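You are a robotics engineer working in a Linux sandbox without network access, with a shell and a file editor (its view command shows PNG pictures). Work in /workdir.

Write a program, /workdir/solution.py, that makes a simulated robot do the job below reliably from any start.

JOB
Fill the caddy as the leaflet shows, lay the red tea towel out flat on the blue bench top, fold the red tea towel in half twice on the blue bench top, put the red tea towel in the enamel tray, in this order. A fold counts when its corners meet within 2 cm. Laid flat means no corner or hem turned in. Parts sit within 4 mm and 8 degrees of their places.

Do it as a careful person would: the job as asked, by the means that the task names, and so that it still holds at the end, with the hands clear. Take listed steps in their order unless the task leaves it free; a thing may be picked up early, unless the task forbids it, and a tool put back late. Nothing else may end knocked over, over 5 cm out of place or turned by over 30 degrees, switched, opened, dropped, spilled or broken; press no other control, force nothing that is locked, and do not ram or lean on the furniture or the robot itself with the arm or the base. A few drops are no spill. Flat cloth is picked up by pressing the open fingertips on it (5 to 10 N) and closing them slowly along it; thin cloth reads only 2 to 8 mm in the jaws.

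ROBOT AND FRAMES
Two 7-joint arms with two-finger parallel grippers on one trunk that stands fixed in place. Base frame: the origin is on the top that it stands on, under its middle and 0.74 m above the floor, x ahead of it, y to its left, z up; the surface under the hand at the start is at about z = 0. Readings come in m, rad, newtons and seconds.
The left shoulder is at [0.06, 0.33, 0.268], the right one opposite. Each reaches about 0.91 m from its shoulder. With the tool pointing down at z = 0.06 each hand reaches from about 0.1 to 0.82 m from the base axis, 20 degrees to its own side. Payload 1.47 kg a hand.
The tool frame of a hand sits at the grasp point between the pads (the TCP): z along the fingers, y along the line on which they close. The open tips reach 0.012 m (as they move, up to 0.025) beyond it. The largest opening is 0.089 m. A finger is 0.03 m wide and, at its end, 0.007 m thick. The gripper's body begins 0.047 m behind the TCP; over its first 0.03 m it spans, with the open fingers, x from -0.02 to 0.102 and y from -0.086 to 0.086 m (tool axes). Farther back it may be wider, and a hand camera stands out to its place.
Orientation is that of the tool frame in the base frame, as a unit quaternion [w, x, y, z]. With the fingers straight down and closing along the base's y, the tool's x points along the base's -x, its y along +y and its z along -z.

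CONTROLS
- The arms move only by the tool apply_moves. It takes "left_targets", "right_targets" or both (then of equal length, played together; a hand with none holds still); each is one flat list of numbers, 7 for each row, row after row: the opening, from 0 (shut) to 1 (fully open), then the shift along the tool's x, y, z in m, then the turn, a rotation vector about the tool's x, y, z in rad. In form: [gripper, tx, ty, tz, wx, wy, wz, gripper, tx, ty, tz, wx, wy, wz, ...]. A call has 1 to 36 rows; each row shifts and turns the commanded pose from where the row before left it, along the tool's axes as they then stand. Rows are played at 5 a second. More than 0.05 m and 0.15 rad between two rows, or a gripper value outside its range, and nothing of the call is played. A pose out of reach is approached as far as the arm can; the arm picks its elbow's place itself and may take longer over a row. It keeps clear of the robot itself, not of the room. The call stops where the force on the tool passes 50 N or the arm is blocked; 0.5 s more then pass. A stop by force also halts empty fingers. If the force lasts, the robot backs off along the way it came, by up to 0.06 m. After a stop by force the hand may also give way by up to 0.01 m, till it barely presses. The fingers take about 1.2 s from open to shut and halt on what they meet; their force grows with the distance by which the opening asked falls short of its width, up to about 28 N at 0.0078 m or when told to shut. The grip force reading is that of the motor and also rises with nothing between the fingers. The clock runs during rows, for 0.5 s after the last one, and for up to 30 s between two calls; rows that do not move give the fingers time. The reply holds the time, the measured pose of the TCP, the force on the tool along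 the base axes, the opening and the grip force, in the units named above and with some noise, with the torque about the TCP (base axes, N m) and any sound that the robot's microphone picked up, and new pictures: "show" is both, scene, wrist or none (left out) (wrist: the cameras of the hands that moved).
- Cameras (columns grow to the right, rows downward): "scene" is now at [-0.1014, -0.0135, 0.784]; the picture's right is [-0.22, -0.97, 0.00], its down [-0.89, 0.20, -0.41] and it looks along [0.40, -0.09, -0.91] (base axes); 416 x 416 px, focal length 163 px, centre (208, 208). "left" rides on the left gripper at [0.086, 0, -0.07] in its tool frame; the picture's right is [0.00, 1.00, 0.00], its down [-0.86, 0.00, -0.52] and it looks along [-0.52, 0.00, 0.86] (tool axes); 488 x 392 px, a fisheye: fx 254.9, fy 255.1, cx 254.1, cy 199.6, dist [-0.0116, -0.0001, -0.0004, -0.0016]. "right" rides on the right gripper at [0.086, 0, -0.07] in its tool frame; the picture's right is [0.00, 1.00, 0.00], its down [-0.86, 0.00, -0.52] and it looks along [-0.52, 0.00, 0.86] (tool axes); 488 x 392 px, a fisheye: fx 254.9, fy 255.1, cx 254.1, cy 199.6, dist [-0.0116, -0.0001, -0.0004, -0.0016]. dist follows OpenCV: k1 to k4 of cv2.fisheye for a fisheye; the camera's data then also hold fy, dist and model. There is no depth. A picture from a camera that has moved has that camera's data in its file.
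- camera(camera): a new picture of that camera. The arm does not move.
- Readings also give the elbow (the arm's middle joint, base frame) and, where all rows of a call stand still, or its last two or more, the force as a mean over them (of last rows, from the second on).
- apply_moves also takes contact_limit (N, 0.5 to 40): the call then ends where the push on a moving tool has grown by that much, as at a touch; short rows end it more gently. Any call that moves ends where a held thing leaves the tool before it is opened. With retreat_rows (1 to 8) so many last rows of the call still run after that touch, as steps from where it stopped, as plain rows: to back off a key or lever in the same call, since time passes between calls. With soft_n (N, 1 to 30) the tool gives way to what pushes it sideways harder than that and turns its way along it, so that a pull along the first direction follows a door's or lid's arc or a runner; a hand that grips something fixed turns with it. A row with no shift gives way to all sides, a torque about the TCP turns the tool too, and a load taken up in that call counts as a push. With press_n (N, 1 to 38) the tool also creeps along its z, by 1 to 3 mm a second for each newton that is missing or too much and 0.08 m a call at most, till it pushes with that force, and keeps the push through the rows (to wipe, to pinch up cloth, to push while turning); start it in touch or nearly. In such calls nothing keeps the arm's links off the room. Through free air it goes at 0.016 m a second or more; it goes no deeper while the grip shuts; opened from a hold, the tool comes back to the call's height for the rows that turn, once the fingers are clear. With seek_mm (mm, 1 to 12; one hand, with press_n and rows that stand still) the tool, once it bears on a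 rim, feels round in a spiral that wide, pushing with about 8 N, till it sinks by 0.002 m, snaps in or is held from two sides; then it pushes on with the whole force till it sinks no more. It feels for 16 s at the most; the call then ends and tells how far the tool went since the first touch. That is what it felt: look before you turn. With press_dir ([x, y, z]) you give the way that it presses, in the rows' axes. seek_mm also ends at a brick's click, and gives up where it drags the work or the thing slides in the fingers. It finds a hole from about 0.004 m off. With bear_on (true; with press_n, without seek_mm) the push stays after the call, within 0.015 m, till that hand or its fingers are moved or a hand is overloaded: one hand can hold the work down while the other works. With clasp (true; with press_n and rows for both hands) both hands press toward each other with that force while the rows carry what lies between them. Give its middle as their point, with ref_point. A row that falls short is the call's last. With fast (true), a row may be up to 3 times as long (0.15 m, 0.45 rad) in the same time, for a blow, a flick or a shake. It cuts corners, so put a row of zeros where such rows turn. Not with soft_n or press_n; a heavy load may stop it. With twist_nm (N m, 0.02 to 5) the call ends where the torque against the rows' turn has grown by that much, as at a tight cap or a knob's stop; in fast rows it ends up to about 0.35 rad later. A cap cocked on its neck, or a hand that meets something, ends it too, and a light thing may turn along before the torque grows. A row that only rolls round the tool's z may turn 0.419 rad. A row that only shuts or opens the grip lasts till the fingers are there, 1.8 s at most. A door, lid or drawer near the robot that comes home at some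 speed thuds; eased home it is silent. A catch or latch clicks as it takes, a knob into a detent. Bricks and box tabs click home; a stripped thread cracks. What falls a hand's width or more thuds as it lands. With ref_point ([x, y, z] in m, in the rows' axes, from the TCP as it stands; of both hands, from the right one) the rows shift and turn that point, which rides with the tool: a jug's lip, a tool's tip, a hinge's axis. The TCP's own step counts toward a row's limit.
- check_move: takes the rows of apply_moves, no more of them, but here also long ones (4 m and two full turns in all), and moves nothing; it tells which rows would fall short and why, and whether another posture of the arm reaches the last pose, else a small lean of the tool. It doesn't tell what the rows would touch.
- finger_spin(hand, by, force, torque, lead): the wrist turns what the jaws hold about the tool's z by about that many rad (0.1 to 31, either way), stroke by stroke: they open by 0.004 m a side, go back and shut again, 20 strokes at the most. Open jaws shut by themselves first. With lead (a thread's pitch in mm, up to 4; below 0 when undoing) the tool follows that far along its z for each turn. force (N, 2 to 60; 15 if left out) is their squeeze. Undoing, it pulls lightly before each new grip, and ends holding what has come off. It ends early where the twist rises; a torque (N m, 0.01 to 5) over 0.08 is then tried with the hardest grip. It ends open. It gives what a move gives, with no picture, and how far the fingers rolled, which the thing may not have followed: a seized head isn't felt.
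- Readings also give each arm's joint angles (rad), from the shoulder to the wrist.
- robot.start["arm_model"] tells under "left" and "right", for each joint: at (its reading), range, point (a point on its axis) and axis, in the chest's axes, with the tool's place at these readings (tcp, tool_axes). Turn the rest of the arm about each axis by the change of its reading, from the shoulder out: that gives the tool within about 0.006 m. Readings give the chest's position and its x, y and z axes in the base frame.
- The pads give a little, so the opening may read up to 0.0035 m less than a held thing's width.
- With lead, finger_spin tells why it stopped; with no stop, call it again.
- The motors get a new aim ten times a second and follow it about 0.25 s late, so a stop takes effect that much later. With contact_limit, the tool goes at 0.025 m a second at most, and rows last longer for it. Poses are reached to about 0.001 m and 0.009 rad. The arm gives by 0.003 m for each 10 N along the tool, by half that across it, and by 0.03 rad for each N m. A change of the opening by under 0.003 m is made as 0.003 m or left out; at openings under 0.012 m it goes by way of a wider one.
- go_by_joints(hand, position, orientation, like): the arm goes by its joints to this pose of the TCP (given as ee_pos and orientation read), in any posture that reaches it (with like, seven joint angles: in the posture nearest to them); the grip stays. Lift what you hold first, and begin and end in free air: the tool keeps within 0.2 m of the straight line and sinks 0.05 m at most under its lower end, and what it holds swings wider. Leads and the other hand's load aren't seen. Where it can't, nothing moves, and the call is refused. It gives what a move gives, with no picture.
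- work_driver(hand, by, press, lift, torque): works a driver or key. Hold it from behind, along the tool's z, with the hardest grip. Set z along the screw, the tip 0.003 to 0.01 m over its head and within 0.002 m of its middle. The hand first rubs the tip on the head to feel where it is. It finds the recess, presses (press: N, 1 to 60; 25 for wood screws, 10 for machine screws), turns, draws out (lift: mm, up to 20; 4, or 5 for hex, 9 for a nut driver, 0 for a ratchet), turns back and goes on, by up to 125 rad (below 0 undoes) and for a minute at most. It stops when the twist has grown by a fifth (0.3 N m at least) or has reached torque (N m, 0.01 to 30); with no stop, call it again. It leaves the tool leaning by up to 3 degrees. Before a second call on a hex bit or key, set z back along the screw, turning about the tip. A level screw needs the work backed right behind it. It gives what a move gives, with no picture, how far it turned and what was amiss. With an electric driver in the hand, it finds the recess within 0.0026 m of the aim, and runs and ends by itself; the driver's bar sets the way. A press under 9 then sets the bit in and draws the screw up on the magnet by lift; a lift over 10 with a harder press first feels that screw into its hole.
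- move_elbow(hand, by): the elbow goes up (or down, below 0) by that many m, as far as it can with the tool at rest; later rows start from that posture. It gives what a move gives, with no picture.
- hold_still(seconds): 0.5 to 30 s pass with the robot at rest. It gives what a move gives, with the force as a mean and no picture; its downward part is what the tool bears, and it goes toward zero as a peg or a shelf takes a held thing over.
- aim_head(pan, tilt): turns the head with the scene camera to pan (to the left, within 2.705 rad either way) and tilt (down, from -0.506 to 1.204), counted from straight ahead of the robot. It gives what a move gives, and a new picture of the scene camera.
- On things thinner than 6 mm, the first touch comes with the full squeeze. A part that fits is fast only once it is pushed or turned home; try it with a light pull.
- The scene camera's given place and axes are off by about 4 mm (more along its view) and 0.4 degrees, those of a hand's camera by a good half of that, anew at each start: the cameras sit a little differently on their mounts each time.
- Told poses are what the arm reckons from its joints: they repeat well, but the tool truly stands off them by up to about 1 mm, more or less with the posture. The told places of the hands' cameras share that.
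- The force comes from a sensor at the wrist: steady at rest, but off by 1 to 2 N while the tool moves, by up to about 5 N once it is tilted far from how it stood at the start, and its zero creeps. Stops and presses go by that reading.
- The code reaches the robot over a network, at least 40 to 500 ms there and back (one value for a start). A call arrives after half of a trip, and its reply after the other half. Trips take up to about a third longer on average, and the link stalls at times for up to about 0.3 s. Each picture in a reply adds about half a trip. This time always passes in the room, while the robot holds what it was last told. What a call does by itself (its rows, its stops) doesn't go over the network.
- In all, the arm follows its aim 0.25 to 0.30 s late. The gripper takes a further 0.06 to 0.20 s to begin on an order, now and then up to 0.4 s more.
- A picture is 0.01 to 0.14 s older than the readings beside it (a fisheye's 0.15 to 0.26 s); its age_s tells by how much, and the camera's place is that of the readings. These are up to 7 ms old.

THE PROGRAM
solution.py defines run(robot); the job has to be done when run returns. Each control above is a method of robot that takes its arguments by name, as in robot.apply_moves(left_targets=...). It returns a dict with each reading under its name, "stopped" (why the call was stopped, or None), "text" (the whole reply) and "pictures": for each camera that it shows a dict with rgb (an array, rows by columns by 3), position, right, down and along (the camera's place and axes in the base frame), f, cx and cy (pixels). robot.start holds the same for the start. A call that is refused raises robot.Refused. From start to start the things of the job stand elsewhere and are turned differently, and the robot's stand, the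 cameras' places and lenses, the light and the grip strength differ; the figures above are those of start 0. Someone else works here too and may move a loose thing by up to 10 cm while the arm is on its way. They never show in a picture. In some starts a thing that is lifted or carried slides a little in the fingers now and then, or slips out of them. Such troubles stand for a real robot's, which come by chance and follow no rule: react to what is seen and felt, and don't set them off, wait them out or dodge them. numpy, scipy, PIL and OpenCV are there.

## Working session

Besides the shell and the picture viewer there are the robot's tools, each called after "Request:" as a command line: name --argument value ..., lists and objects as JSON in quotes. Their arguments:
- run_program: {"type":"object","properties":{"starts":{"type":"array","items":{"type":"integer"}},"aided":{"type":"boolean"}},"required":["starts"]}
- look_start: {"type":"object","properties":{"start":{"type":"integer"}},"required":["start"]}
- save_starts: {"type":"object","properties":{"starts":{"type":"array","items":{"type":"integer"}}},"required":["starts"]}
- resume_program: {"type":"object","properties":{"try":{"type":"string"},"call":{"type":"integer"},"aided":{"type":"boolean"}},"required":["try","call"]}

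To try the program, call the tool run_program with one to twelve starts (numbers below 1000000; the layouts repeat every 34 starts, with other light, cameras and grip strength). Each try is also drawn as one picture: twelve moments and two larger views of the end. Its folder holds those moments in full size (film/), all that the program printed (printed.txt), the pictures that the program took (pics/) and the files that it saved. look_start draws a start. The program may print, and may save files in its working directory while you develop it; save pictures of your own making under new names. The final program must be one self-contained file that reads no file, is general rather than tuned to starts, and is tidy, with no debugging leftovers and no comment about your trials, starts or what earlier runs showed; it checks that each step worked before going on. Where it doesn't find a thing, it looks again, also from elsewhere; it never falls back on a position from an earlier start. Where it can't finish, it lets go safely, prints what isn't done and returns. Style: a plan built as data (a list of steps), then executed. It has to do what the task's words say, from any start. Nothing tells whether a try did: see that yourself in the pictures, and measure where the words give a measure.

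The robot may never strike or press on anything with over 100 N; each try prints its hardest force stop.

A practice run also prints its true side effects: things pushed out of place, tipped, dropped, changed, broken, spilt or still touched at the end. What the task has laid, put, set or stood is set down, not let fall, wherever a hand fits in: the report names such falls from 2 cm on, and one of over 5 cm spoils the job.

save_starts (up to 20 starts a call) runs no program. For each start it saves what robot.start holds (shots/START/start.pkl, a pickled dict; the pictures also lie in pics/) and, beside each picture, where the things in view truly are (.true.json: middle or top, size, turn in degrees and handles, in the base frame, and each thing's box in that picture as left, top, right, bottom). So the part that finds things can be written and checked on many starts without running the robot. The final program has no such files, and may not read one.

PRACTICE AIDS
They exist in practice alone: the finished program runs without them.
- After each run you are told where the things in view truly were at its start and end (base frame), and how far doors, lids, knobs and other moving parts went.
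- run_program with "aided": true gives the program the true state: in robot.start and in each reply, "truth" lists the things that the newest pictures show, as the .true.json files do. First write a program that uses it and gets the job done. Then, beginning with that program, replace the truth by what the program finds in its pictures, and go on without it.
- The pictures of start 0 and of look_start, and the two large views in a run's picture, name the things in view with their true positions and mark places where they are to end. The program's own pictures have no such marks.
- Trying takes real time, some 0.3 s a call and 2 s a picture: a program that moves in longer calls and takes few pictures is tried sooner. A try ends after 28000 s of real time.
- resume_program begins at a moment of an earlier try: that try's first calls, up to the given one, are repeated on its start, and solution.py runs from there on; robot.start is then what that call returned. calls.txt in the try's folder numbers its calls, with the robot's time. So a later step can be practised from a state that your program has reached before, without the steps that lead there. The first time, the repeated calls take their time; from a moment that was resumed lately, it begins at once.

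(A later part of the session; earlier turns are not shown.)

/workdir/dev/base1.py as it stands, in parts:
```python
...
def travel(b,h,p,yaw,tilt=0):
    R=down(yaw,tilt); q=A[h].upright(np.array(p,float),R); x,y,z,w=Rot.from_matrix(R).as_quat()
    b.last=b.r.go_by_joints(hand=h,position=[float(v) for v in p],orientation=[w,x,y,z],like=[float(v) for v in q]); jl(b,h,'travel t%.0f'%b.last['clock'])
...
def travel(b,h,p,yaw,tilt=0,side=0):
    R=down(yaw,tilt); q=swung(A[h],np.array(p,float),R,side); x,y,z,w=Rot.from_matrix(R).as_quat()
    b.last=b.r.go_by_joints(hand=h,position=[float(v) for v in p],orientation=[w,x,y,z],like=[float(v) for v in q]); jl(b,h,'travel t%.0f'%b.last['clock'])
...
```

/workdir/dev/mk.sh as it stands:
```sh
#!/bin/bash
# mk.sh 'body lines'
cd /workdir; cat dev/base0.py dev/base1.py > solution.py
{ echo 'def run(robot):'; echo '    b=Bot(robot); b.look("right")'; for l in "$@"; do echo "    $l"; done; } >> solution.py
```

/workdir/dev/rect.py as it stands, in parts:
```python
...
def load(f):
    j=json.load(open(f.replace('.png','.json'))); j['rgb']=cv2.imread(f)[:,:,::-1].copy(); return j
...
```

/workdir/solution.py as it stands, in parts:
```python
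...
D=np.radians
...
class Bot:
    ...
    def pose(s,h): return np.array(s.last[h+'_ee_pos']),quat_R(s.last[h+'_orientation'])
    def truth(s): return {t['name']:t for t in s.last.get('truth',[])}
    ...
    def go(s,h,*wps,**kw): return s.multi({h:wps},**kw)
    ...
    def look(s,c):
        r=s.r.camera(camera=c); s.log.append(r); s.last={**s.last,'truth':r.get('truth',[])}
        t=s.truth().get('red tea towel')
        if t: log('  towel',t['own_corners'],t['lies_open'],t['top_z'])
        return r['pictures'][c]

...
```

View /workdir/dev/v.png

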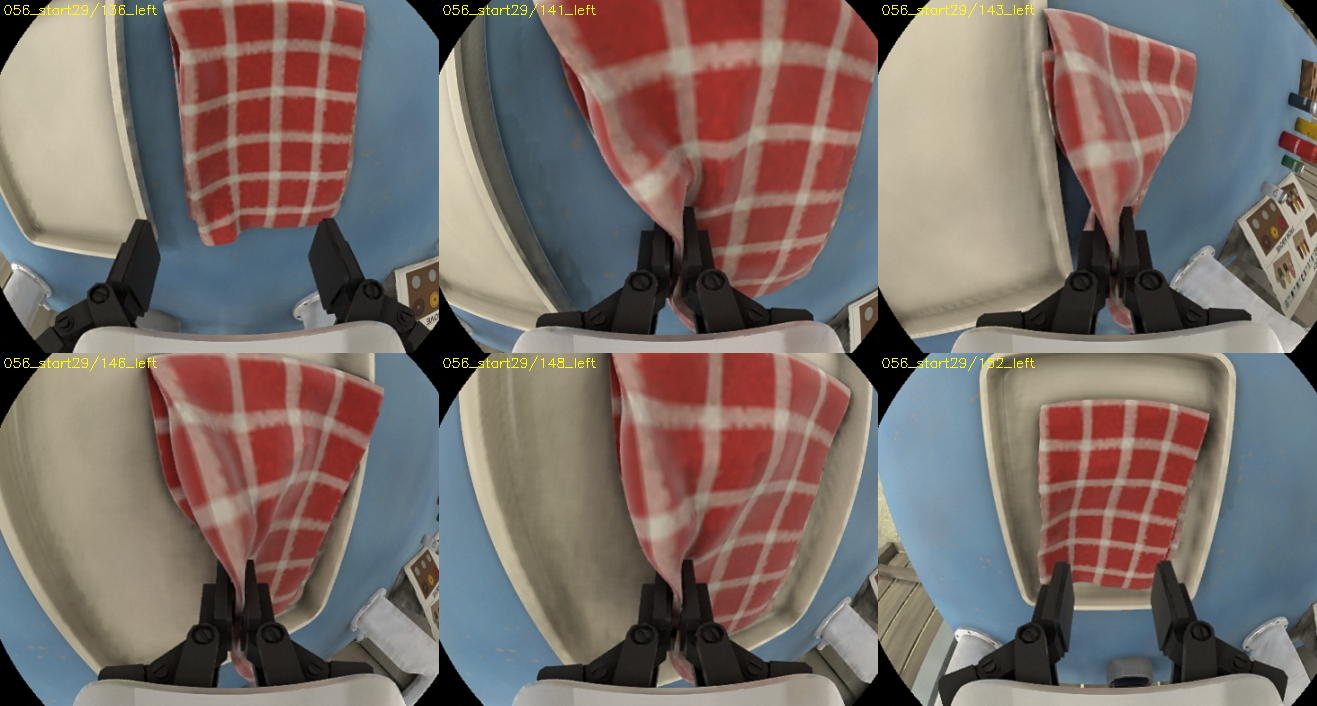

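```bash
cd /workdir; ls shots/0 shots/0/pics start0 start0/pics; python3 - <<'EOF'
import json,glob
for f in glob.glob('/workdir/shots/0/pics/*scene*.true.json'):
    j=json.load(open(f))
    for t in (j if isinstance(j,list) else j.get('things',j)): print(t)
EOF
python3 - <<'EOF'
import cv2,numpy as np,glob
ims=[]
for s in range(34):
    f=glob.glob(f'/workdir/shots/{s}/pics/*right.png')[0]; im=cv2.imread(f); im=cv2.resize(im,None,fx=.5,fy=.5,interpolation=cv2.INTER_AREA); cv2.putText(im,str(s),(3,14),0,.5,(0,255,255)); ims.append(im)
ims.append(ims[0]*0)
cv2.imwrite('/workdir/dev/v.png',np.vstack([np.hstack(ims[i:i+7]) for i in range(0,35,7)]))
EOF
```

```text
shots/0:
pics
start.pkl

shots/0/pics:
000_left.json
000_left.png
000_left.true.json
000_right.json
000_right.png
000_right.true.json
000_scene.json
000_scene.png
000_scene.true.json

start0:
pics

start0/pics:
000_left.json
000_left.png
000_right.json
000_right.png
000_scene.json
000_scene.png
{'name': 'sauce caddy', 'centre': [0.497, -0.673, 0.017], 'size': [0.188, 0.12, 0.034], 'yaw': 100.0, 'tilt': 0, 'foot_top_z': [0.0, 0.034], 'box': [273, 137, 303, 162]}
{'name': 'tomato sauce bottle', 'centre': [0.262, -0.492, 0.065], 'size': [0.042, 0.042, 0.13], 'yaw': 70.0, 'tilt': 0, 'foot_top_z': [0.0, 0.13]}
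{'name': 'mustard bottle', 'centre': [0.37, -0.644, 0.065], 'size': [0.042, 0.042, 0.13], 'yaw': 105.0, 'tilt': 0, 'foot_top_z': [0.0, 0.13]}
{'name': 'relish bottle', 'centre': [0.398, -0.833, 0.065], 'size': [0.042, 0.042, 0.13], 'yaw': -137.0, 'tilt': 0, 'foot_top_z': [0.0, 0.13]}
{'name': 'salt pot', 'centre': [0.256, -0.585, 0.035], 'size': [0.032, 0.032, 0.07], 'yaw': 15.0, 'tilt': 0, 'foot_top_z': [0.0, 0.07]}
{'name': 'pepper pot', 'centre': [0.348, -0.561, 0.035], 'size': [0.032, 0.032, 0.07], 'yaw': -8.0, 'tilt': 0, 'foot_top_z': [0.0, 0.07]}
{'name': 'herb pot', 'centre': [0.273, -0.718, 0.035], 'size': [0.032, 0.032, 0.07], 'yaw': 79.0, 'tilt': 0, 'foot_top_z': [0.0, 0.07]}
{'name': 'red tea towel', 'centre': [0.312, -0.293, 0.003], 'corners': [[0.483, -0.504, 0.004], [0.443, -0.172, 0.011], [0.136, -0.082, 0.004], [0.164, -0.372, 0.008]], 'top_z': 0.025, 'own_corners': [[0.385, -0.255, 0.002], [0.136, -0.082, 0.004], [0.298, -0.318, 0.002], [0.483, -0.504, 0.004]], 'lies_open': 0.72, 'box': [211, 158, 271, 227]}
{'name': 'blue bench top', 'top': [0.24, -0.3, 0.0], 'size': [1.38, 0.7], 'yaw': 90.0}
{'name': 'towel tray', 'top': [0.395, 0.045, 0.004], 'size': [0.217, 0.292], 'yaw': 90.0}
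{'name': 'leaflet', 'centre': [0.045, -0.658, 0.133], 'size': [0.42, 0.193, 0.265], 'yaw': 81.0, 'tilt': 0, 'foot_top_z': [0.0, 0.265], 'box': [287, 201, 416, 241]}
{'name': 'enamel tray', 'centre': [0.395, 0.045, 0.015], 'size': [0.225, 0.3, 0.03], 'yaw': 90.0, 'tilt': 0, 'foot_top_z': [0.0, 0.03], 'box': [154, 160, 204, 216]}
```

View /workdir/dev/v.png

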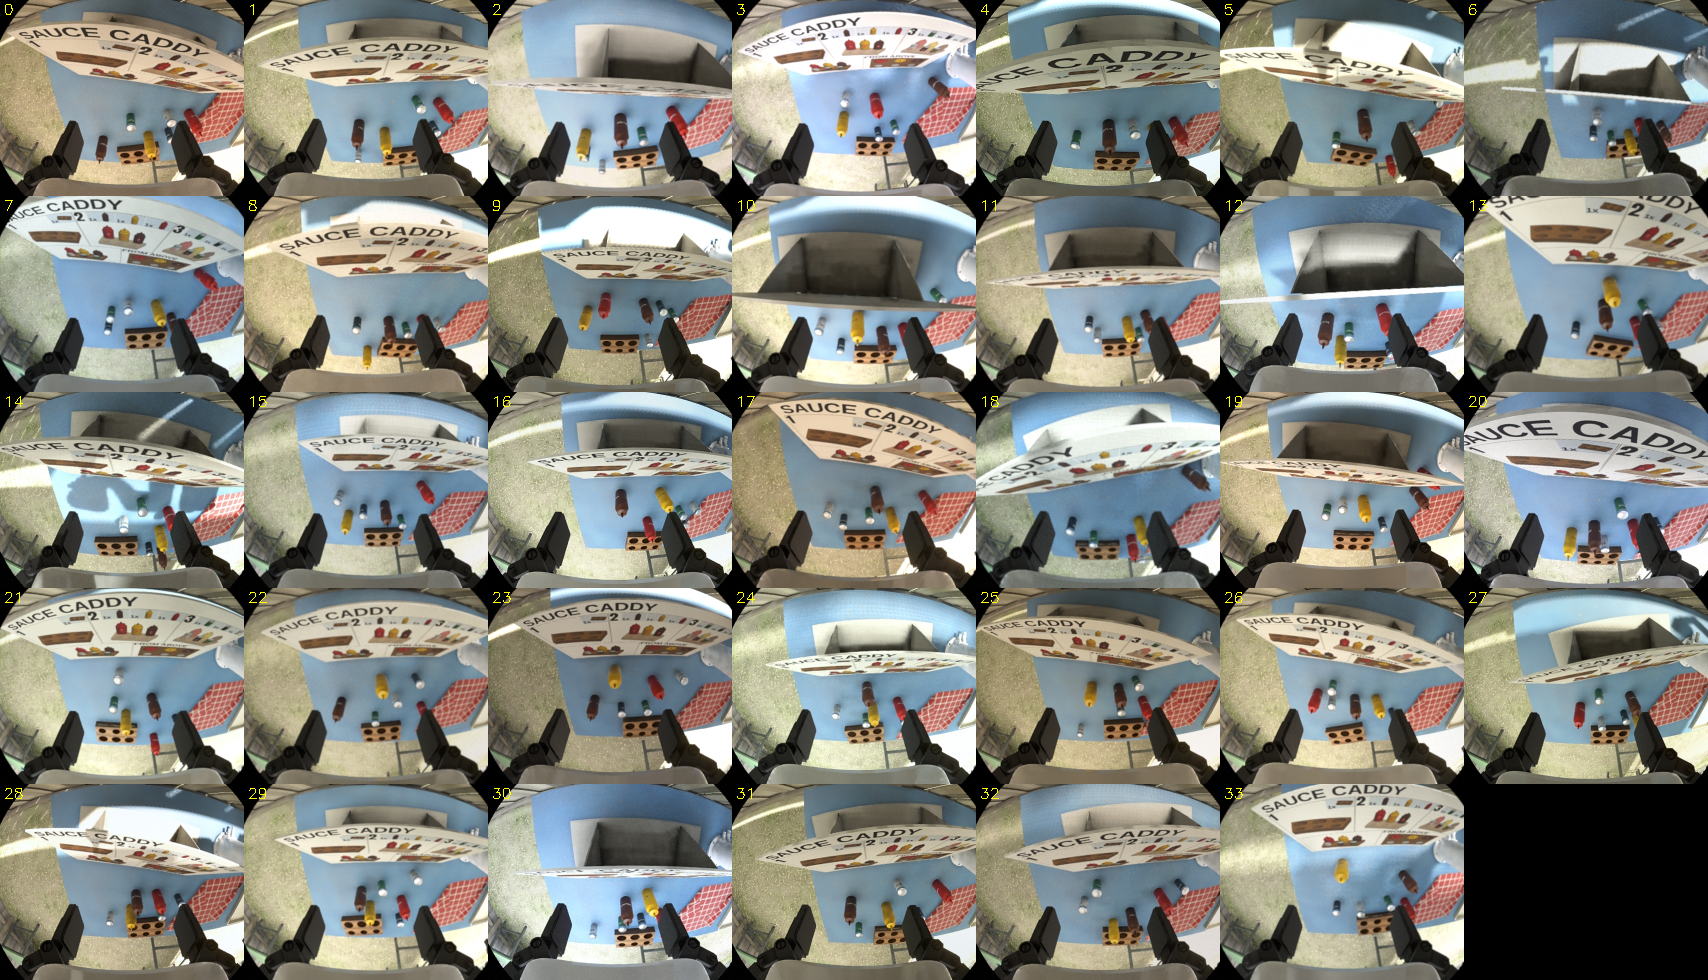

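```bash
cd /workdir; cat >> dev/base1.py <<'EOF'
def survey(b):
    h='right'; p,R=b.pose(h); b.go(h,([p[0],p[1],0.38],R),step=0.05)
    T=b.r.start['truth']; 
    travel(b,'left',[0.35,0.05,0.3],D(-20)); b.look('left')
    travel(b,h,[0.36,-0.63,0.36],D(0)); b.look(h)
    travel(b,h,[0.33,-0.72,0.33],D(-90)); b.look(h)
    travel(b,h,[0.33,-0.54,0.33],D(90)); b.look(h)
    k=np.array(b.truth()['sauce caddy']['centre'])
    travel(b,h,[k[0]-0.04,k[1],0.2],D(0)); b.look(h)
    travel(b,h,[0.25,-0.68,0.26],D(0),D(30)); b.look(h)
    travel(b,h,[0.38,-0.28,0.3],D(0)); b.look(h)
EOF
dev/mk.sh 'survey(b)'; sed -i 's/b=Bot(robot); b.look("right")/b=Bot(robot)/' solution.py
```

```text
(no output)
```

Request:
run_program --starts '[0,1,2,3,4,5,6,7,8,9,10,11]' --aided true

```text
start 0: the program ran to its end; ended at 24 s after 15 calls; force stops 0; side effects: none; picture: runs/057_start0/film.png
truly, at the start (base frame, m): sauce caddy middle [0.497, -0.673, 0.017], turned 100.0 degrees; tomato sauce bottle middle [0.262, -0.492, 0.065], turned 70.0 degrees; mustard bottle middle [0.37, -0.644, 0.065], turned 105.0 degrees; relish bottle middle [0.398, -0.833, 0.065], turned -137.0 degrees; salt pot middle [0.256, -0.585, 0.035], turned 15.0 degrees; pepper pot middle [0.348, -0.561, 0.035], turned -8.0 degrees; herb pot middle [0.273, -0.718, 0.035], turned 79.0 degrees; red tea towel middle [0.312, -0.293, 0.003], its own corners [[0.385, -0.255, 0.002], [0.136, -0.082, 0.004], [0.298, -0.318, 0.002], [0.483, -0.504, 0.004]], 72% lying open; blue bench top top [0.24, -0.3, 0.0], turned 90.0 degrees; towel tray top [0.395, 0.045, 0.004], turned 90.0 degrees; leaflet middle [0.045, -0.658, 0.133], turned 81.0 degrees; enamel tray middle [0.395, 0.045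, 0.015], turned 90.0 degrees
truly, at the end (base frame, m): sauce caddy middle [0.497, -0.673, 0.017], turned 100.0 degrees; tomato sauce bottle middle [0.262, -0.492, 0.065], turned 70.0 degrees; mustard bottle middle [0.37, -0.644, 0.065], turned 105.0 degrees; relish bottle middle [0.398, -0.833, 0.065], turned -137.0 degrees; salt pot middle [0.256, -0.585, 0.035], turned 15.0 degrees; pepper pot middle [0.348, -0.561, 0.035], turned -8.0 degrees; herb pot middle [0.273, -0.718, 0.035], turned 79.0 degrees; red tea towel middle [0.312, -0.293, 0.003], its own corners [[0.385, -0.255, 0.002], [0.136, -0.082, 0.004], [0.298, -0.318, 0.002], [0.483, -0.504, 0.004]], 72% lying open; blue bench top top [0.24, -0.3, 0.0], turned 90.0 degrees; towel tray top [0.395, 0.045, 0.004], turned 90.0 degrees; enamel tray middle [0.395, 0.045, 0.015], turned 90.0 degrees

start 1: the program ran to its end; ended at 25 s after 15 calls; force stops 0; side effects: none; picture: runs/057_start1/film.png
truly, at the start (base frame, m): sauce caddy middle [0.516, -0.576, 0.017], turned 94.0 degrees; tomato sauce bottle middle [0.208, -0.483, 0.065], turned 100.0 degrees; mustard bottle middle [0.343, -0.675, 0.065], turned 5.0 degrees; relish bottle middle [0.303, -0.774, 0.065], turned 31.0 degrees; salt pot middle [0.482, -0.786, 0.035], turned 90.0 degrees; pepper pot middle [0.314, -0.477, 0.035], turned -26.0 degrees; herb pot middle [0.197, -0.575, 0.035], turned -124.0 degrees; red tea towel middle [0.416, -0.248, 0.003], its own corners [[0.489, -0.208, 0.002], [0.234, -0.043, 0.004], [0.405, -0.273, 0.002], [0.593, -0.454, 0.004]], 72% lying open; blue bench top top [0.24, -0.25, 0.0], turned 90.0 degrees; towel tray top [0.395, 0.095, 0.004], turned 90.0 degrees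; leaflet middle [0.037, -0.64, 0.133], turned 94.0 degrees; enamel tray middle [0.395, 0.095, 0.015], turned 90.0 degrees
truly, at the end (base frame, m): sauce caddy middle [0.516, -0.576, 0.017], turned 94.0 degrees; tomato sauce bottle middle [0.208, -0.483, 0.065], turned 100.0 degrees; mustard bottle middle [0.343, -0.675, 0.065], turned 5.0 degrees; relish bottle middle [0.303, -0.774, 0.065], turned 31.0 degrees; salt pot middle [0.482, -0.786, 0.035], turned 90.0 degrees; pepper pot middle [0.314, -0.477, 0.035], turned -26.0 degrees; herb pot middle [0.197, -0.575, 0.035], turned -124.0 degrees; red tea towel middle [0.416, -0.248, 0.003], its own corners [[0.489, -0.208, 0.002], [0.234, -0.043, 0.004], [0.405, -0.273, 0.002], [0.593, -0.454, 0.004]], 72% lying open; blue bench top top [0.24, -0.25, 0.0], turned 90.0 degrees; towel tray top [0.395, 0.095, 0.004], turned 90.0 degrees; enamel tray middle [0.395, 0.095, 0.015], turned 90.0 degrees

start 2: the program ran to its end; ended at 25 s after 15 calls; force stops 0; side effects: none; picture: runs/057_start2/film.png
truly, at the start (base frame, m): sauce caddy middle [0.481, -0.634, 0.017], turned 99.0 degrees; tomato sauce bottle middle [0.223, -0.537, 0.065], turned 164.0 degrees; mustard bottle middle [0.32, -0.835, 0.065], turned 127.0 degrees; relish bottle middle [0.25, -0.711, 0.065], turned 68.0 degrees; salt pot middle [0.521, -0.788, 0.035], turned -81.0 degrees; pepper pot middle [0.414, -0.846, 0.035], turned 29.0 degrees; herb pot middle [0.307, -0.634, 0.035], turned -90.0 degrees; red tea towel middle [0.318, -0.291, 0.003], its own corners [[0.39, -0.25, 0.002], [0.133, -0.088, 0.004], [0.307, -0.316, 0.002], [0.498, -0.494, 0.004]], 72% lying open; blue bench top top [0.24, -0.3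, 0.0], turned 90.0 degrees; towel tray top [0.395, 0.045, 0.004], turned 90.0 degrees; leaflet middle [0.069, -0.622, 0.133], turned 87.0 degrees; enamel tray middle [0.395, 0.045, 0.015], turned 90.0 degrees
truly, at the end (base frame, m): sauce caddy middle [0.481, -0.634, 0.017], turned 99.0 degrees; tomato sauce bottle middle [0.223, -0.537, 0.065], turned 164.0 degrees; mustard bottle middle [0.32, -0.835, 0.065], turned 127.0 degrees; relish bottle middle [0.25, -0.711, 0.065], turned 68.0 degrees; salt pot middle [0.521, -0.788, 0.035], turned -81.0 degrees; pepper pot middle [0.414, -0.846, 0.035], turned 29.0 degrees; herb pot middle [0.307, -0.634, 0.035], turned -90.0 degrees; red tea towel middle [0.318, -0.291, 0.003], its own corners [[0.39, -0.25, 0.002], [0.133, -0.088, 0.004], [0.307, -0.316, 0.002], [0.498, -0.494, 0.004]], 72% lying open; blue bench top top [0.24, -0.3, 0.0], turned 90.0 degrees; towel tray top [0.395, 0.045, 0.004], turned 90.0 degrees; enamel tray middle [0.395, 0.045, 0.015], turned 90.0 degrees

start 3: the program ran to its end; ended at 30 s after 15 calls; force stops 0; side effects: none; picture: runs/057_start3/film.png
truly, at the start (base frame, m): sauce caddy middle [0.506, -0.653, 0.017], turned 86.0 degrees; tomato sauce bottle middle [0.224, -0.671, 0.065], turned -95.0 degrees; mustard bottle middle [0.308, -0.792, 0.065], turned -123.0 degrees; relish bottle middle [0.15, -0.44, 0.065], turned -43.0 degrees; salt pot middle [0.212, -0.778, 0.035], turned -10.0 degrees; pepper pot middle [0.39, -0.646, 0.035], turned -39.0 degrees; herb pot middle [0.352, -0.578, 0.035], turned -52.0 degrees; red tea towel middle [0.331, -0.295, 0.003], its own corners [[0.404, -0.256, 0.002], [0.152, -0.087, 0.004], [0.318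, -0.319, 0.002], [0.505, -0.503, 0.004]], 72% lying open; blue bench top top [0.24, -0.3, 0.0], turned 90.0 degrees; towel tray top [0.395, 0.045, 0.004], turned 90.0 degrees; leaflet middle [0.017, -0.722, 0.133], turned 94.0 degrees; enamel tray middle [0.395, 0.045, 0.015], turned 90.0 degrees
truly, at the end (base frame, m): sauce caddy middle [0.506, -0.653, 0.017], turned 86.0 degrees; tomato sauce bottle middle [0.224, -0.671, 0.065], turned -95.0 degrees; mustard bottle middle [0.308, -0.792, 0.065], turned -123.0 degrees; relish bottle middle [0.15, -0.44, 0.065], turned -43.0 degrees; salt pot middle [0.212, -0.778, 0.035], turned -10.0 degrees; pepper pot middle [0.39, -0.646, 0.035], turned -39.0 degrees; herb pot middle [0.352, -0.578, 0.035], turned -52.0 degrees; red tea towel middle [0.331, -0.295, 0.003], its own corners [[0.404, -0.256, 0.002], [0.152, -0.087, 0.004], [0.318, -0.319, 0.002], [0.505, -0.503, 0.004]], 72% lying open; blue bench top top [0.24, -0.3, 0.0], turned 90.0 degrees; towel tray top [0.395, 0.045, 0.004], turned 90.0 degrees; enamel tray middle [0.395, 0.045, 0.015], turned 90.0 degrees

start 4: the program ran to its end; ended at 25 s after 15 calls; force stops 0; side effects: none; picture: runs/057_start4/film.png
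truly, at the start (base frame, m): sauce caddy middle [0.49, -0.675, 0.017], turned 83.0 degrees; tomato sauce bottle middle [0.267, -0.471, 0.065], turned -164.0 degrees; mustard bottle middle [0.291, -0.551, 0.065], turned 171.0 degrees; relish bottle middle [0.268, -0.711, 0.065], turned 119.0 degrees; salt pot middle [0.263, -0.634, 0.035], turned 145.0 degrees; pepper pot middle [0.365, -0.527, 0.035], turned -10.0 degrees; herb pot middle [0.315, -0.822, 0.035], turned -14.0 degrees; red tea towel middle [0.401, -0.303, 0.003], its own corners [[0.476, -0.266, 0.002], [0.228, -0.09, 0.004], [0.388, -0.327, 0.002], [0.569, -0.516, 0.004]], 72% lying open; blue bench top top [0.24, -0.3, 0.0], turned 90.0 degrees; towel tray top [0.395, 0.045, 0.004], turned 90.0 degrees; leaflet middle [0.038, -0.659, 0.133], turned 95.0 degrees; enamel tray middle [0.395, 0.045, 0.015], turned 90.0 degrees
truly, at the end (base frame, m): sauce caddy middle [0.49, -0.675, 0.017], turned 83.0 degrees; tomato sauce bottle middle [0.267, -0.471, 0.065], turned -164.0 degrees; mustard bottle middle [0.291, -0.551, 0.065], turned 171.0 degrees; relish bottle middle [0.268, -0.711, 0.065], turned 119.0 degrees; salt pot middle [0.263, -0.634, 0.035], turned 145.0 degrees; pepper pot middle [0.365, -0.527, 0.035], turned -10.0 degrees; herb pot middle [0.315, -0.822, 0.035], turned -14.0 degrees; red tea towel middle [0.401, -0.303, 0.003], its own corners [[0.476, -0.266, 0.002], [0.228, -0.09, 0.004], [0.388, -0.327, 0.002], [0.569, -0.516, 0.004]], 72% lying open; blue bench top top [0.24, -0.3, 0.0], turned 90.0 degrees; towel tray top [0.395, 0.045, 0.004], turned 90.0 degrees; enamel tray middle [0.395, 0.045, 0.015], turned 90.0 degrees

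start 5: the program ran to its end; ended at 23 s after 15 calls; force stops 0; side effects: none; picture: runs/057_start5/film.png
truly, at the start (base frame, m): sauce caddy middle [0.489, -0.702, 0.017], turned 72.0 degrees; tomato sauce bottle middle [0.545, -0.511, 0.065], turned 68.0 degrees; mustard bottle middle [0.377, -0.495, 0.065], turned -7.0 degrees; relish bottle middle [0.251, -0.675, 0.065], turned 42.0 degrees; salt pot middle [0.307, -0.471, 0.035], turned 157.0 degrees; pepper pot middle [0.173, -0.419, 0.035], turned -152.0 degrees; herb pot middle [0.357, -0.771, 0.035], turned 91.0 degrees; red tea towel middle [0.373, -0.258, 0.003], its own corners [[0.445, -0.219, 0.002], [0.19, -0.054, 0.004], [0.361, -0.283, 0.002], [0.551, -0.463, 0.004]], 72% lying open; blue bench top top [0.24, -0.25, 0.0], turned 90.0 degrees; towel tray top [0.395, 0.095, 0.004], turned 90.0 degrees; leaflet middle [0.065, -0.679, 0.133], turned 81.0 degrees; enamel tray middle [0.395, 0.095, 0.015], turned 90.0 degrees
truly, at the end (base frame, m): sauce caddy middle [0.489, -0.702, 0.017], turned 72.0 degrees; tomato sauce bottle middle [0.545, -0.511, 0.065], turned 68.0 degrees; mustard bottle middle [0.377, -0.495, 0.065], turned -7.0 degrees; relish bottle middle [0.251, -0.675, 0.065], turned 42.0 degrees; salt pot middle [0.307, -0.471, 0.035], turned 157.0 degrees; pepper pot middle [0.173, -0.419, 0.035], turned -152.0 degrees; herb pot middle [0.357, -0.771, 0.035], turned 91.0 degrees; red tea towel middle [0.373, -0.258, 0.003], its own corners [[0.445, -0.219, 0.002], [0.19, -0.054, 0.004], [0.361, -0.283, 0.002], [0.551, -0.463, 0.004]], 72% lying open; blue bench top top [0.24, -0.25, 0.0], turned 90.0 degrees; towel tray top [0.395, 0.095,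 0.004], turned 90.0 degrees; enamel tray middle [0.395, 0.095, 0.015], turned 90.0 degrees

start 6: the program ran to its end; ended at 23 s after 15 calls; force stops 0; side effects: none; picture: runs/057_start6/film.png
truly, at the start (base frame, m): sauce caddy middle [0.489, -0.563, 0.017], turned 93.0 degrees; tomato sauce bottle middle [0.322, -0.533, 0.065], turned 14.0 degrees; mustard bottle middle [0.385, -0.569, 0.065], turned 88.0 degrees; relish bottle middle [0.344, -0.417, 0.065], turned -19.0 degrees; salt pot middle [0.267, -0.712, 0.035], turned -92.0 degrees; pepper pot middle [0.355, -0.724, 0.035], turned 61.0 degrees; herb pot middle [0.385, -0.648, 0.035], turned 36.0 degrees; red tea towel middle [0.398, -0.201, 0.003], its own corners [[0.471, -0.161, 0.002], [0.216, 0.004, 0.004], [0.387, -0.227, 0.002], [0.575, -0.407, 0.003]], 72% lying open; blue bench top top [0.24, -0.2, 0.0], turned 90.0 degrees; towel tray top [0.395, 0.145, 0.004], turned 90.0 degrees; leaflet middle [0.113, -0.644, 0.133], turned 85.0 degrees; enamel tray middle [0.395, 0.145, 0.015], turned 90.0 degrees
truly, at the end (base frame, m): sauce caddy middle [0.489, -0.563, 0.017], turned 93.0 degrees; tomato sauce bottle middle [0.322, -0.533, 0.065], turned 14.0 degrees; mustard bottle middle [0.385, -0.569, 0.065], turned 88.0 degrees; relish bottle middle [0.344, -0.417, 0.065], turned -19.0 degrees; salt pot middle [0.267, -0.712, 0.035], turned -92.0 degrees; pepper pot middle [0.355, -0.724, 0.035], turned 61.0 degrees; herb pot middle [0.385, -0.648, 0.035], turned 36.0 degrees; red tea towel middle [0.398, -0.201, 0.003], its own corners [[0.471, -0.161, 0.002], [0.216, 0.004, 0.004], [0.387, -0.227, 0.002], [0.575, -0.407, 0.003]], 72% lying open;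 blue bench top top [0.24, -0.2, 0.0], turned 90.0 degrees; towel tray top [0.395, 0.145, 0.004], turned 90.0 degrees; enamel tray middle [0.395, 0.145, 0.015], turned 90.0 degrees

start 7: the program ran to its end; ended at 24 s after 15 calls; force stops 0; side effects: none; picture: runs/057_start7/film.png
truly, at the start (base frame, m): sauce caddy middle [0.444, -0.643, 0.017], turned 94.0 degrees; tomato sauce bottle middle [0.12, -0.469, 0.065], turned 68.0 degrees; mustard bottle middle [0.255, -0.62, 0.065], turned 156.0 degrees; relish bottle middle [0.319, -0.547, 0.065], turned -94.0 degrees; salt pot middle [0.245, -0.727, 0.035], turned -84.0 degrees; pepper pot middle [0.351, -0.806, 0.035], turned -82.0 degrees; herb pot middle [0.281, -0.791, 0.035], turned -73.0 degrees; red tea towel middle [0.333, -0.303, 0.003], its own corners [[0.404, -0.261, 0.002], [0.143, -0.106, 0.004], [0.321, -0.329, 0.002], [0.518, -0.502, 0.004]], 72% lying open; blue bench top top [0.19, -0.3, 0.0], turned 90.0 degrees; towel tray top [0.345, 0.045, 0.004], turned 90.0 degrees; leaflet middle [0.001, -0.74, 0.133], turned 83.0 degrees; enamel tray middle [0.345, 0.045, 0.015], turned 90.0 degrees
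truly, at the end (base frame, m): sauce caddy middle [0.444, -0.643, 0.017], turned 94.0 degrees; tomato sauce bottle middle [0.12, -0.469, 0.065], turned 68.0 degrees; mustard bottle middle [0.255, -0.62, 0.065], turned 156.0 degrees; relish bottle middle [0.319, -0.547, 0.065], turned -94.0 degrees; salt pot middle [0.245, -0.727, 0.035], turned -84.0 degrees; pepper pot middle [0.351, -0.806, 0.035], turned -82.0 degrees; herb pot middle [0.281, -0.791, 0.035], turned -73.0 degrees; red tea towel middle [0.333, -0.303, 0.003], its own corners [[0.404, -0.261, 0.002], [0.143, -0.106, 0.004], [0.321, -0.329, 0.002], [0.518, -0.502, 0.004]], 72% lying open; blue bench top top [0.19, -0.3, 0.0], turned 90.0 degrees; towel tray top [0.345, 0.045, 0.004], turned 90.0 degrees; enamel tray middle [0.345, 0.045, 0.015], turned 90.0 degrees

start 8: the program ran to its end; ended at 24 s after 15 calls; force stops 0; side effects: none; picture: runs/057_start8/film.png
truly, at the start (base frame, m): sauce caddy middle [0.496, -0.597, 0.017], turned 80.0 degrees; tomato sauce bottle middle [0.313, -0.524, 0.065], turned 45.0 degrees; mustard bottle middle [0.506, -0.748, 0.065], turned 3.0 degrees; relish bottle middle [0.317, -0.663, 0.065], turned -166.0 degrees; salt pot middle [0.327, -0.446, 0.035], turned 15.0 degrees; pepper pot middle [0.317, -0.784, 0.035], turned 1.0 degrees; herb pot middle [0.346, -0.59, 0.035], turned 75.0 degrees; red tea towel middle [0.395, -0.237, 0.003], its own corners [[0.467, -0.195, 0.002], [0.21, -0.035, 0.004], [0.384, -0.262, 0.002], [0.575, -0.44, 0.004]], 72% lying open; blue bench top top [0.24, -0.25, 0.0], turned 90.0 degrees; towel tray top [0.395, 0.095, 0.004], turned 90.0 degrees; leaflet middle [0.025, -0.635, 0.133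], turned 94.0 degrees; enamel tray middle [0.395, 0.095, 0.015], turned 90.0 degrees
truly, at the end (base frame, m): sauce caddy middle [0.496, -0.597, 0.017], turned 80.0 degrees; tomato sauce bottle middle [0.313, -0.524, 0.065], turned 45.0 degrees; mustard bottle middle [0.506, -0.748, 0.065], turned 3.0 degrees; relish bottle middle [0.317, -0.663, 0.065], turned -166.0 degrees; salt pot middle [0.327, -0.446, 0.035], turned 15.0 degrees; pepper pot middle [0.317, -0.784, 0.035], turned 1.0 degrees; herb pot middle [0.346, -0.59, 0.035], turned 75.0 degrees; red tea towel middle [0.395, -0.237, 0.003], its own corners [[0.467, -0.195, 0.002], [0.21, -0.035, 0.004], [0.384, -0.262, 0.002], [0.575, -0.44, 0.004]], 72% lying open; blue bench top top [0.24, -0.25, 0.0], turned 90.0 degrees; towel tray top [0.395, 0.095, 0.004], turned 90.0 degrees; enamel tray middle [0.395, 0.095, 0.015], turned 90.0 degrees

start 9: the program ran to its end; ended at 23 s after 15 calls; force stops 0; side effects: none; picture: runs/057_start9/film.png
truly, at the start (base frame, m): sauce caddy middle [0.518, -0.706, 0.017], turned 90.0 degrees; tomato sauce bottle middle [0.241, -0.764, 0.065], turned 98.0 degrees; mustard bottle middle [0.301, -0.841, 0.065], turned 71.0 degrees; relish bottle middle [0.266, -0.614, 0.065], turned 148.0 degrees; salt pot middle [0.469, -0.566, 0.035], turned -85.0 degrees; pepper pot middle [0.272, -0.547, 0.035], turned 138.0 degrees; herb pot middle [0.314, -0.482, 0.035], turned 79.0 degrees; red tea towel middle [0.403, -0.296, 0.003], its own corners [[0.475, -0.258, 0.002], [0.227, -0.085, 0.004], [0.389, -0.321, 0.002], [0.574, -0.506, 0.004]], 72% lying open; blue bench top top [0.24, -0.3, 0.0], turned 90.0 degrees; towel tray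 top [0.395, 0.045, 0.004], turned 90.0 degrees; enamel tray middle [0.395, 0.045, 0.015], turned 90.0 degrees; leaflet middle [0.067, -0.619, 0.133], turned 90.0 degrees
truly, at the end (base frame, m): sauce caddy middle [0.518, -0.706, 0.017], turned 90.0 degrees; tomato sauce bottle middle [0.241, -0.764, 0.065], turned 98.0 degrees; mustard bottle middle [0.301, -0.841, 0.065], turned 71.0 degrees; relish bottle middle [0.266, -0.614, 0.065], turned 148.0 degrees; salt pot middle [0.469, -0.566, 0.035], turned -85.0 degrees; pepper pot middle [0.272, -0.547, 0.035], turned 138.0 degrees; herb pot middle [0.314, -0.482, 0.035], turned 79.0 degrees; red tea towel middle [0.403, -0.296, 0.003], its own corners [[0.475, -0.258, 0.002], [0.227, -0.085, 0.004], [0.389, -0.321, 0.002], [0.574, -0.506, 0.004]], 72% lying open; blue bench top top [0.24, -0.3, 0.0], turned 90.0 degrees; towel tray top [0.395, 0.045, 0.004], turned 90.0 degrees; enamel tray middle [0.395, 0.045, 0.015], turned 90.0 degrees

start 10: the program ran to its end; ended at 23 s after 15 calls; force stops 0; side effects: none; picture: runs/057_start10/film.png
truly, at the start (base frame, m): sauce caddy middle [0.507, -0.657, 0.017], turned 86.0 degrees; tomato sauce bottle middle [0.329, -0.558, 0.065], turned 68.0 degrees; mustard bottle middle [0.271, -0.733, 0.065], turned -35.0 degrees; relish bottle middle [0.343, -0.643, 0.065], turned 32.0 degrees; salt pot middle [0.296, -0.863, 0.035], turned 66.0 degrees; pepper pot middle [0.41, -0.801, 0.035], turned -124.0 degrees; herb pot middle [0.174, -0.47, 0.035], turned 104.0 degrees; red tea towel middle [0.353, -0.288, 0.003], its own corners [[0.425, -0.248, 0.002], [0.171, -0.084, 0.004], [0.341, -0.314, 0.002], [0.531, -0.494, 0.004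]], 72% lying open; blue bench top top [0.24, -0.3, 0.0], turned 90.0 degrees; towel tray top [0.395, 0.045, 0.004], turned 90.0 degrees; leaflet middle [0.095, -0.765, 0.133], turned 87.0 degrees; enamel tray middle [0.395, 0.045, 0.015], turned 90.0 degrees
truly, at the end (base frame, m): sauce caddy middle [0.507, -0.657, 0.017], turned 86.0 degrees; tomato sauce bottle middle [0.329, -0.558, 0.065], turned 68.0 degrees; mustard bottle middle [0.271, -0.733, 0.065], turned -35.0 degrees; relish bottle middle [0.343, -0.643, 0.065], turned 32.0 degrees; salt pot middle [0.296, -0.863, 0.035], turned 66.0 degrees; pepper pot middle [0.41, -0.801, 0.035], turned -124.0 degrees; herb pot middle [0.174, -0.47, 0.035], turned 104.0 degrees; red tea towel middle [0.353, -0.288, 0.003], its own corners [[0.425, -0.248, 0.002], [0.171, -0.084, 0.004], [0.341, -0.314, 0.002], [0.531, -0.494, 0.004]], 72% lying open; blue bench top top [0.24, -0.3, 0.0], turned 90.0 degrees; towel tray top [0.395, 0.045, 0.004], turned 90.0 degrees; enamel tray middle [0.395, 0.045, 0.015], turned 90.0 degrees

start 11: the program ran to its end; ended at 30 s after 15 calls; force stops 0; side effects: none; picture: runs/057_start11/film.png
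truly, at the start (base frame, m): sauce caddy middle [0.512, -0.637, 0.017], turned 93.0 degrees; tomato sauce bottle middle [0.344, -0.475, 0.065], turned 144.0 degrees; mustard bottle middle [0.334, -0.633, 0.065], turned -9.0 degrees; relish bottle middle [0.301, -0.559, 0.065], turned -144.0 degrees; salt pot middle [0.391, -0.752, 0.035], turned -5.0 degrees; pepper pot middle [0.327, -0.784, 0.035], turned -114.0 degrees; herb pot middle [0.394, -0.572, 0.035], turned -89.0 degrees; red tea towel middle [0.364, -0.24, 0.003], its own corners [[0.436, -0.199, 0.002], [0.18, -0.036, 0.004], [0.352, -0.265, 0.002], [0.543, -0.443, 0.004]], 72% lying open; blue bench top top [0.24, -0.25, 0.0], turned 90.0 degrees; towel tray top [0.395, 0.095, 0.004], turned 90.0 degrees; leaflet middle [0.08, -0.7, 0.133], turned 93.0 degrees; enamel tray middle [0.395, 0.095, 0.015], turned 90.0 degrees
truly, at the end (base frame, m): sauce caddy middle [0.512, -0.637, 0.017], turned 93.0 degrees; tomato sauce bottle middle [0.344, -0.475, 0.065], turned 144.0 degrees; mustard bottle middle [0.334, -0.633, 0.065], turned -9.0 degrees; relish bottle middle [0.301, -0.559, 0.065], turned -144.0 degrees; salt pot middle [0.391, -0.752, 0.035], turned -5.0 degrees; pepper pot middle [0.327, -0.784, 0.035], turned -114.0 degrees; herb pot middle [0.394, -0.572, 0.035], turned -89.0 degrees; red tea towel middle [0.364, -0.24, 0.003], its own corners [[0.436, -0.199, 0.002], [0.18, -0.036, 0.004], [0.352, -0.265, 0.002], [0.543, -0.443, 0.004]], 72% lying open; blue bench top top [0.24, -0.25, 0.0], turned 90.0 degrees; towel tray top [0.395, 0.095, 0.004], turned 90.0 degrees; enamel tray middle [0.395, 0.095, 0.015], turned 90.0 degrees
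```

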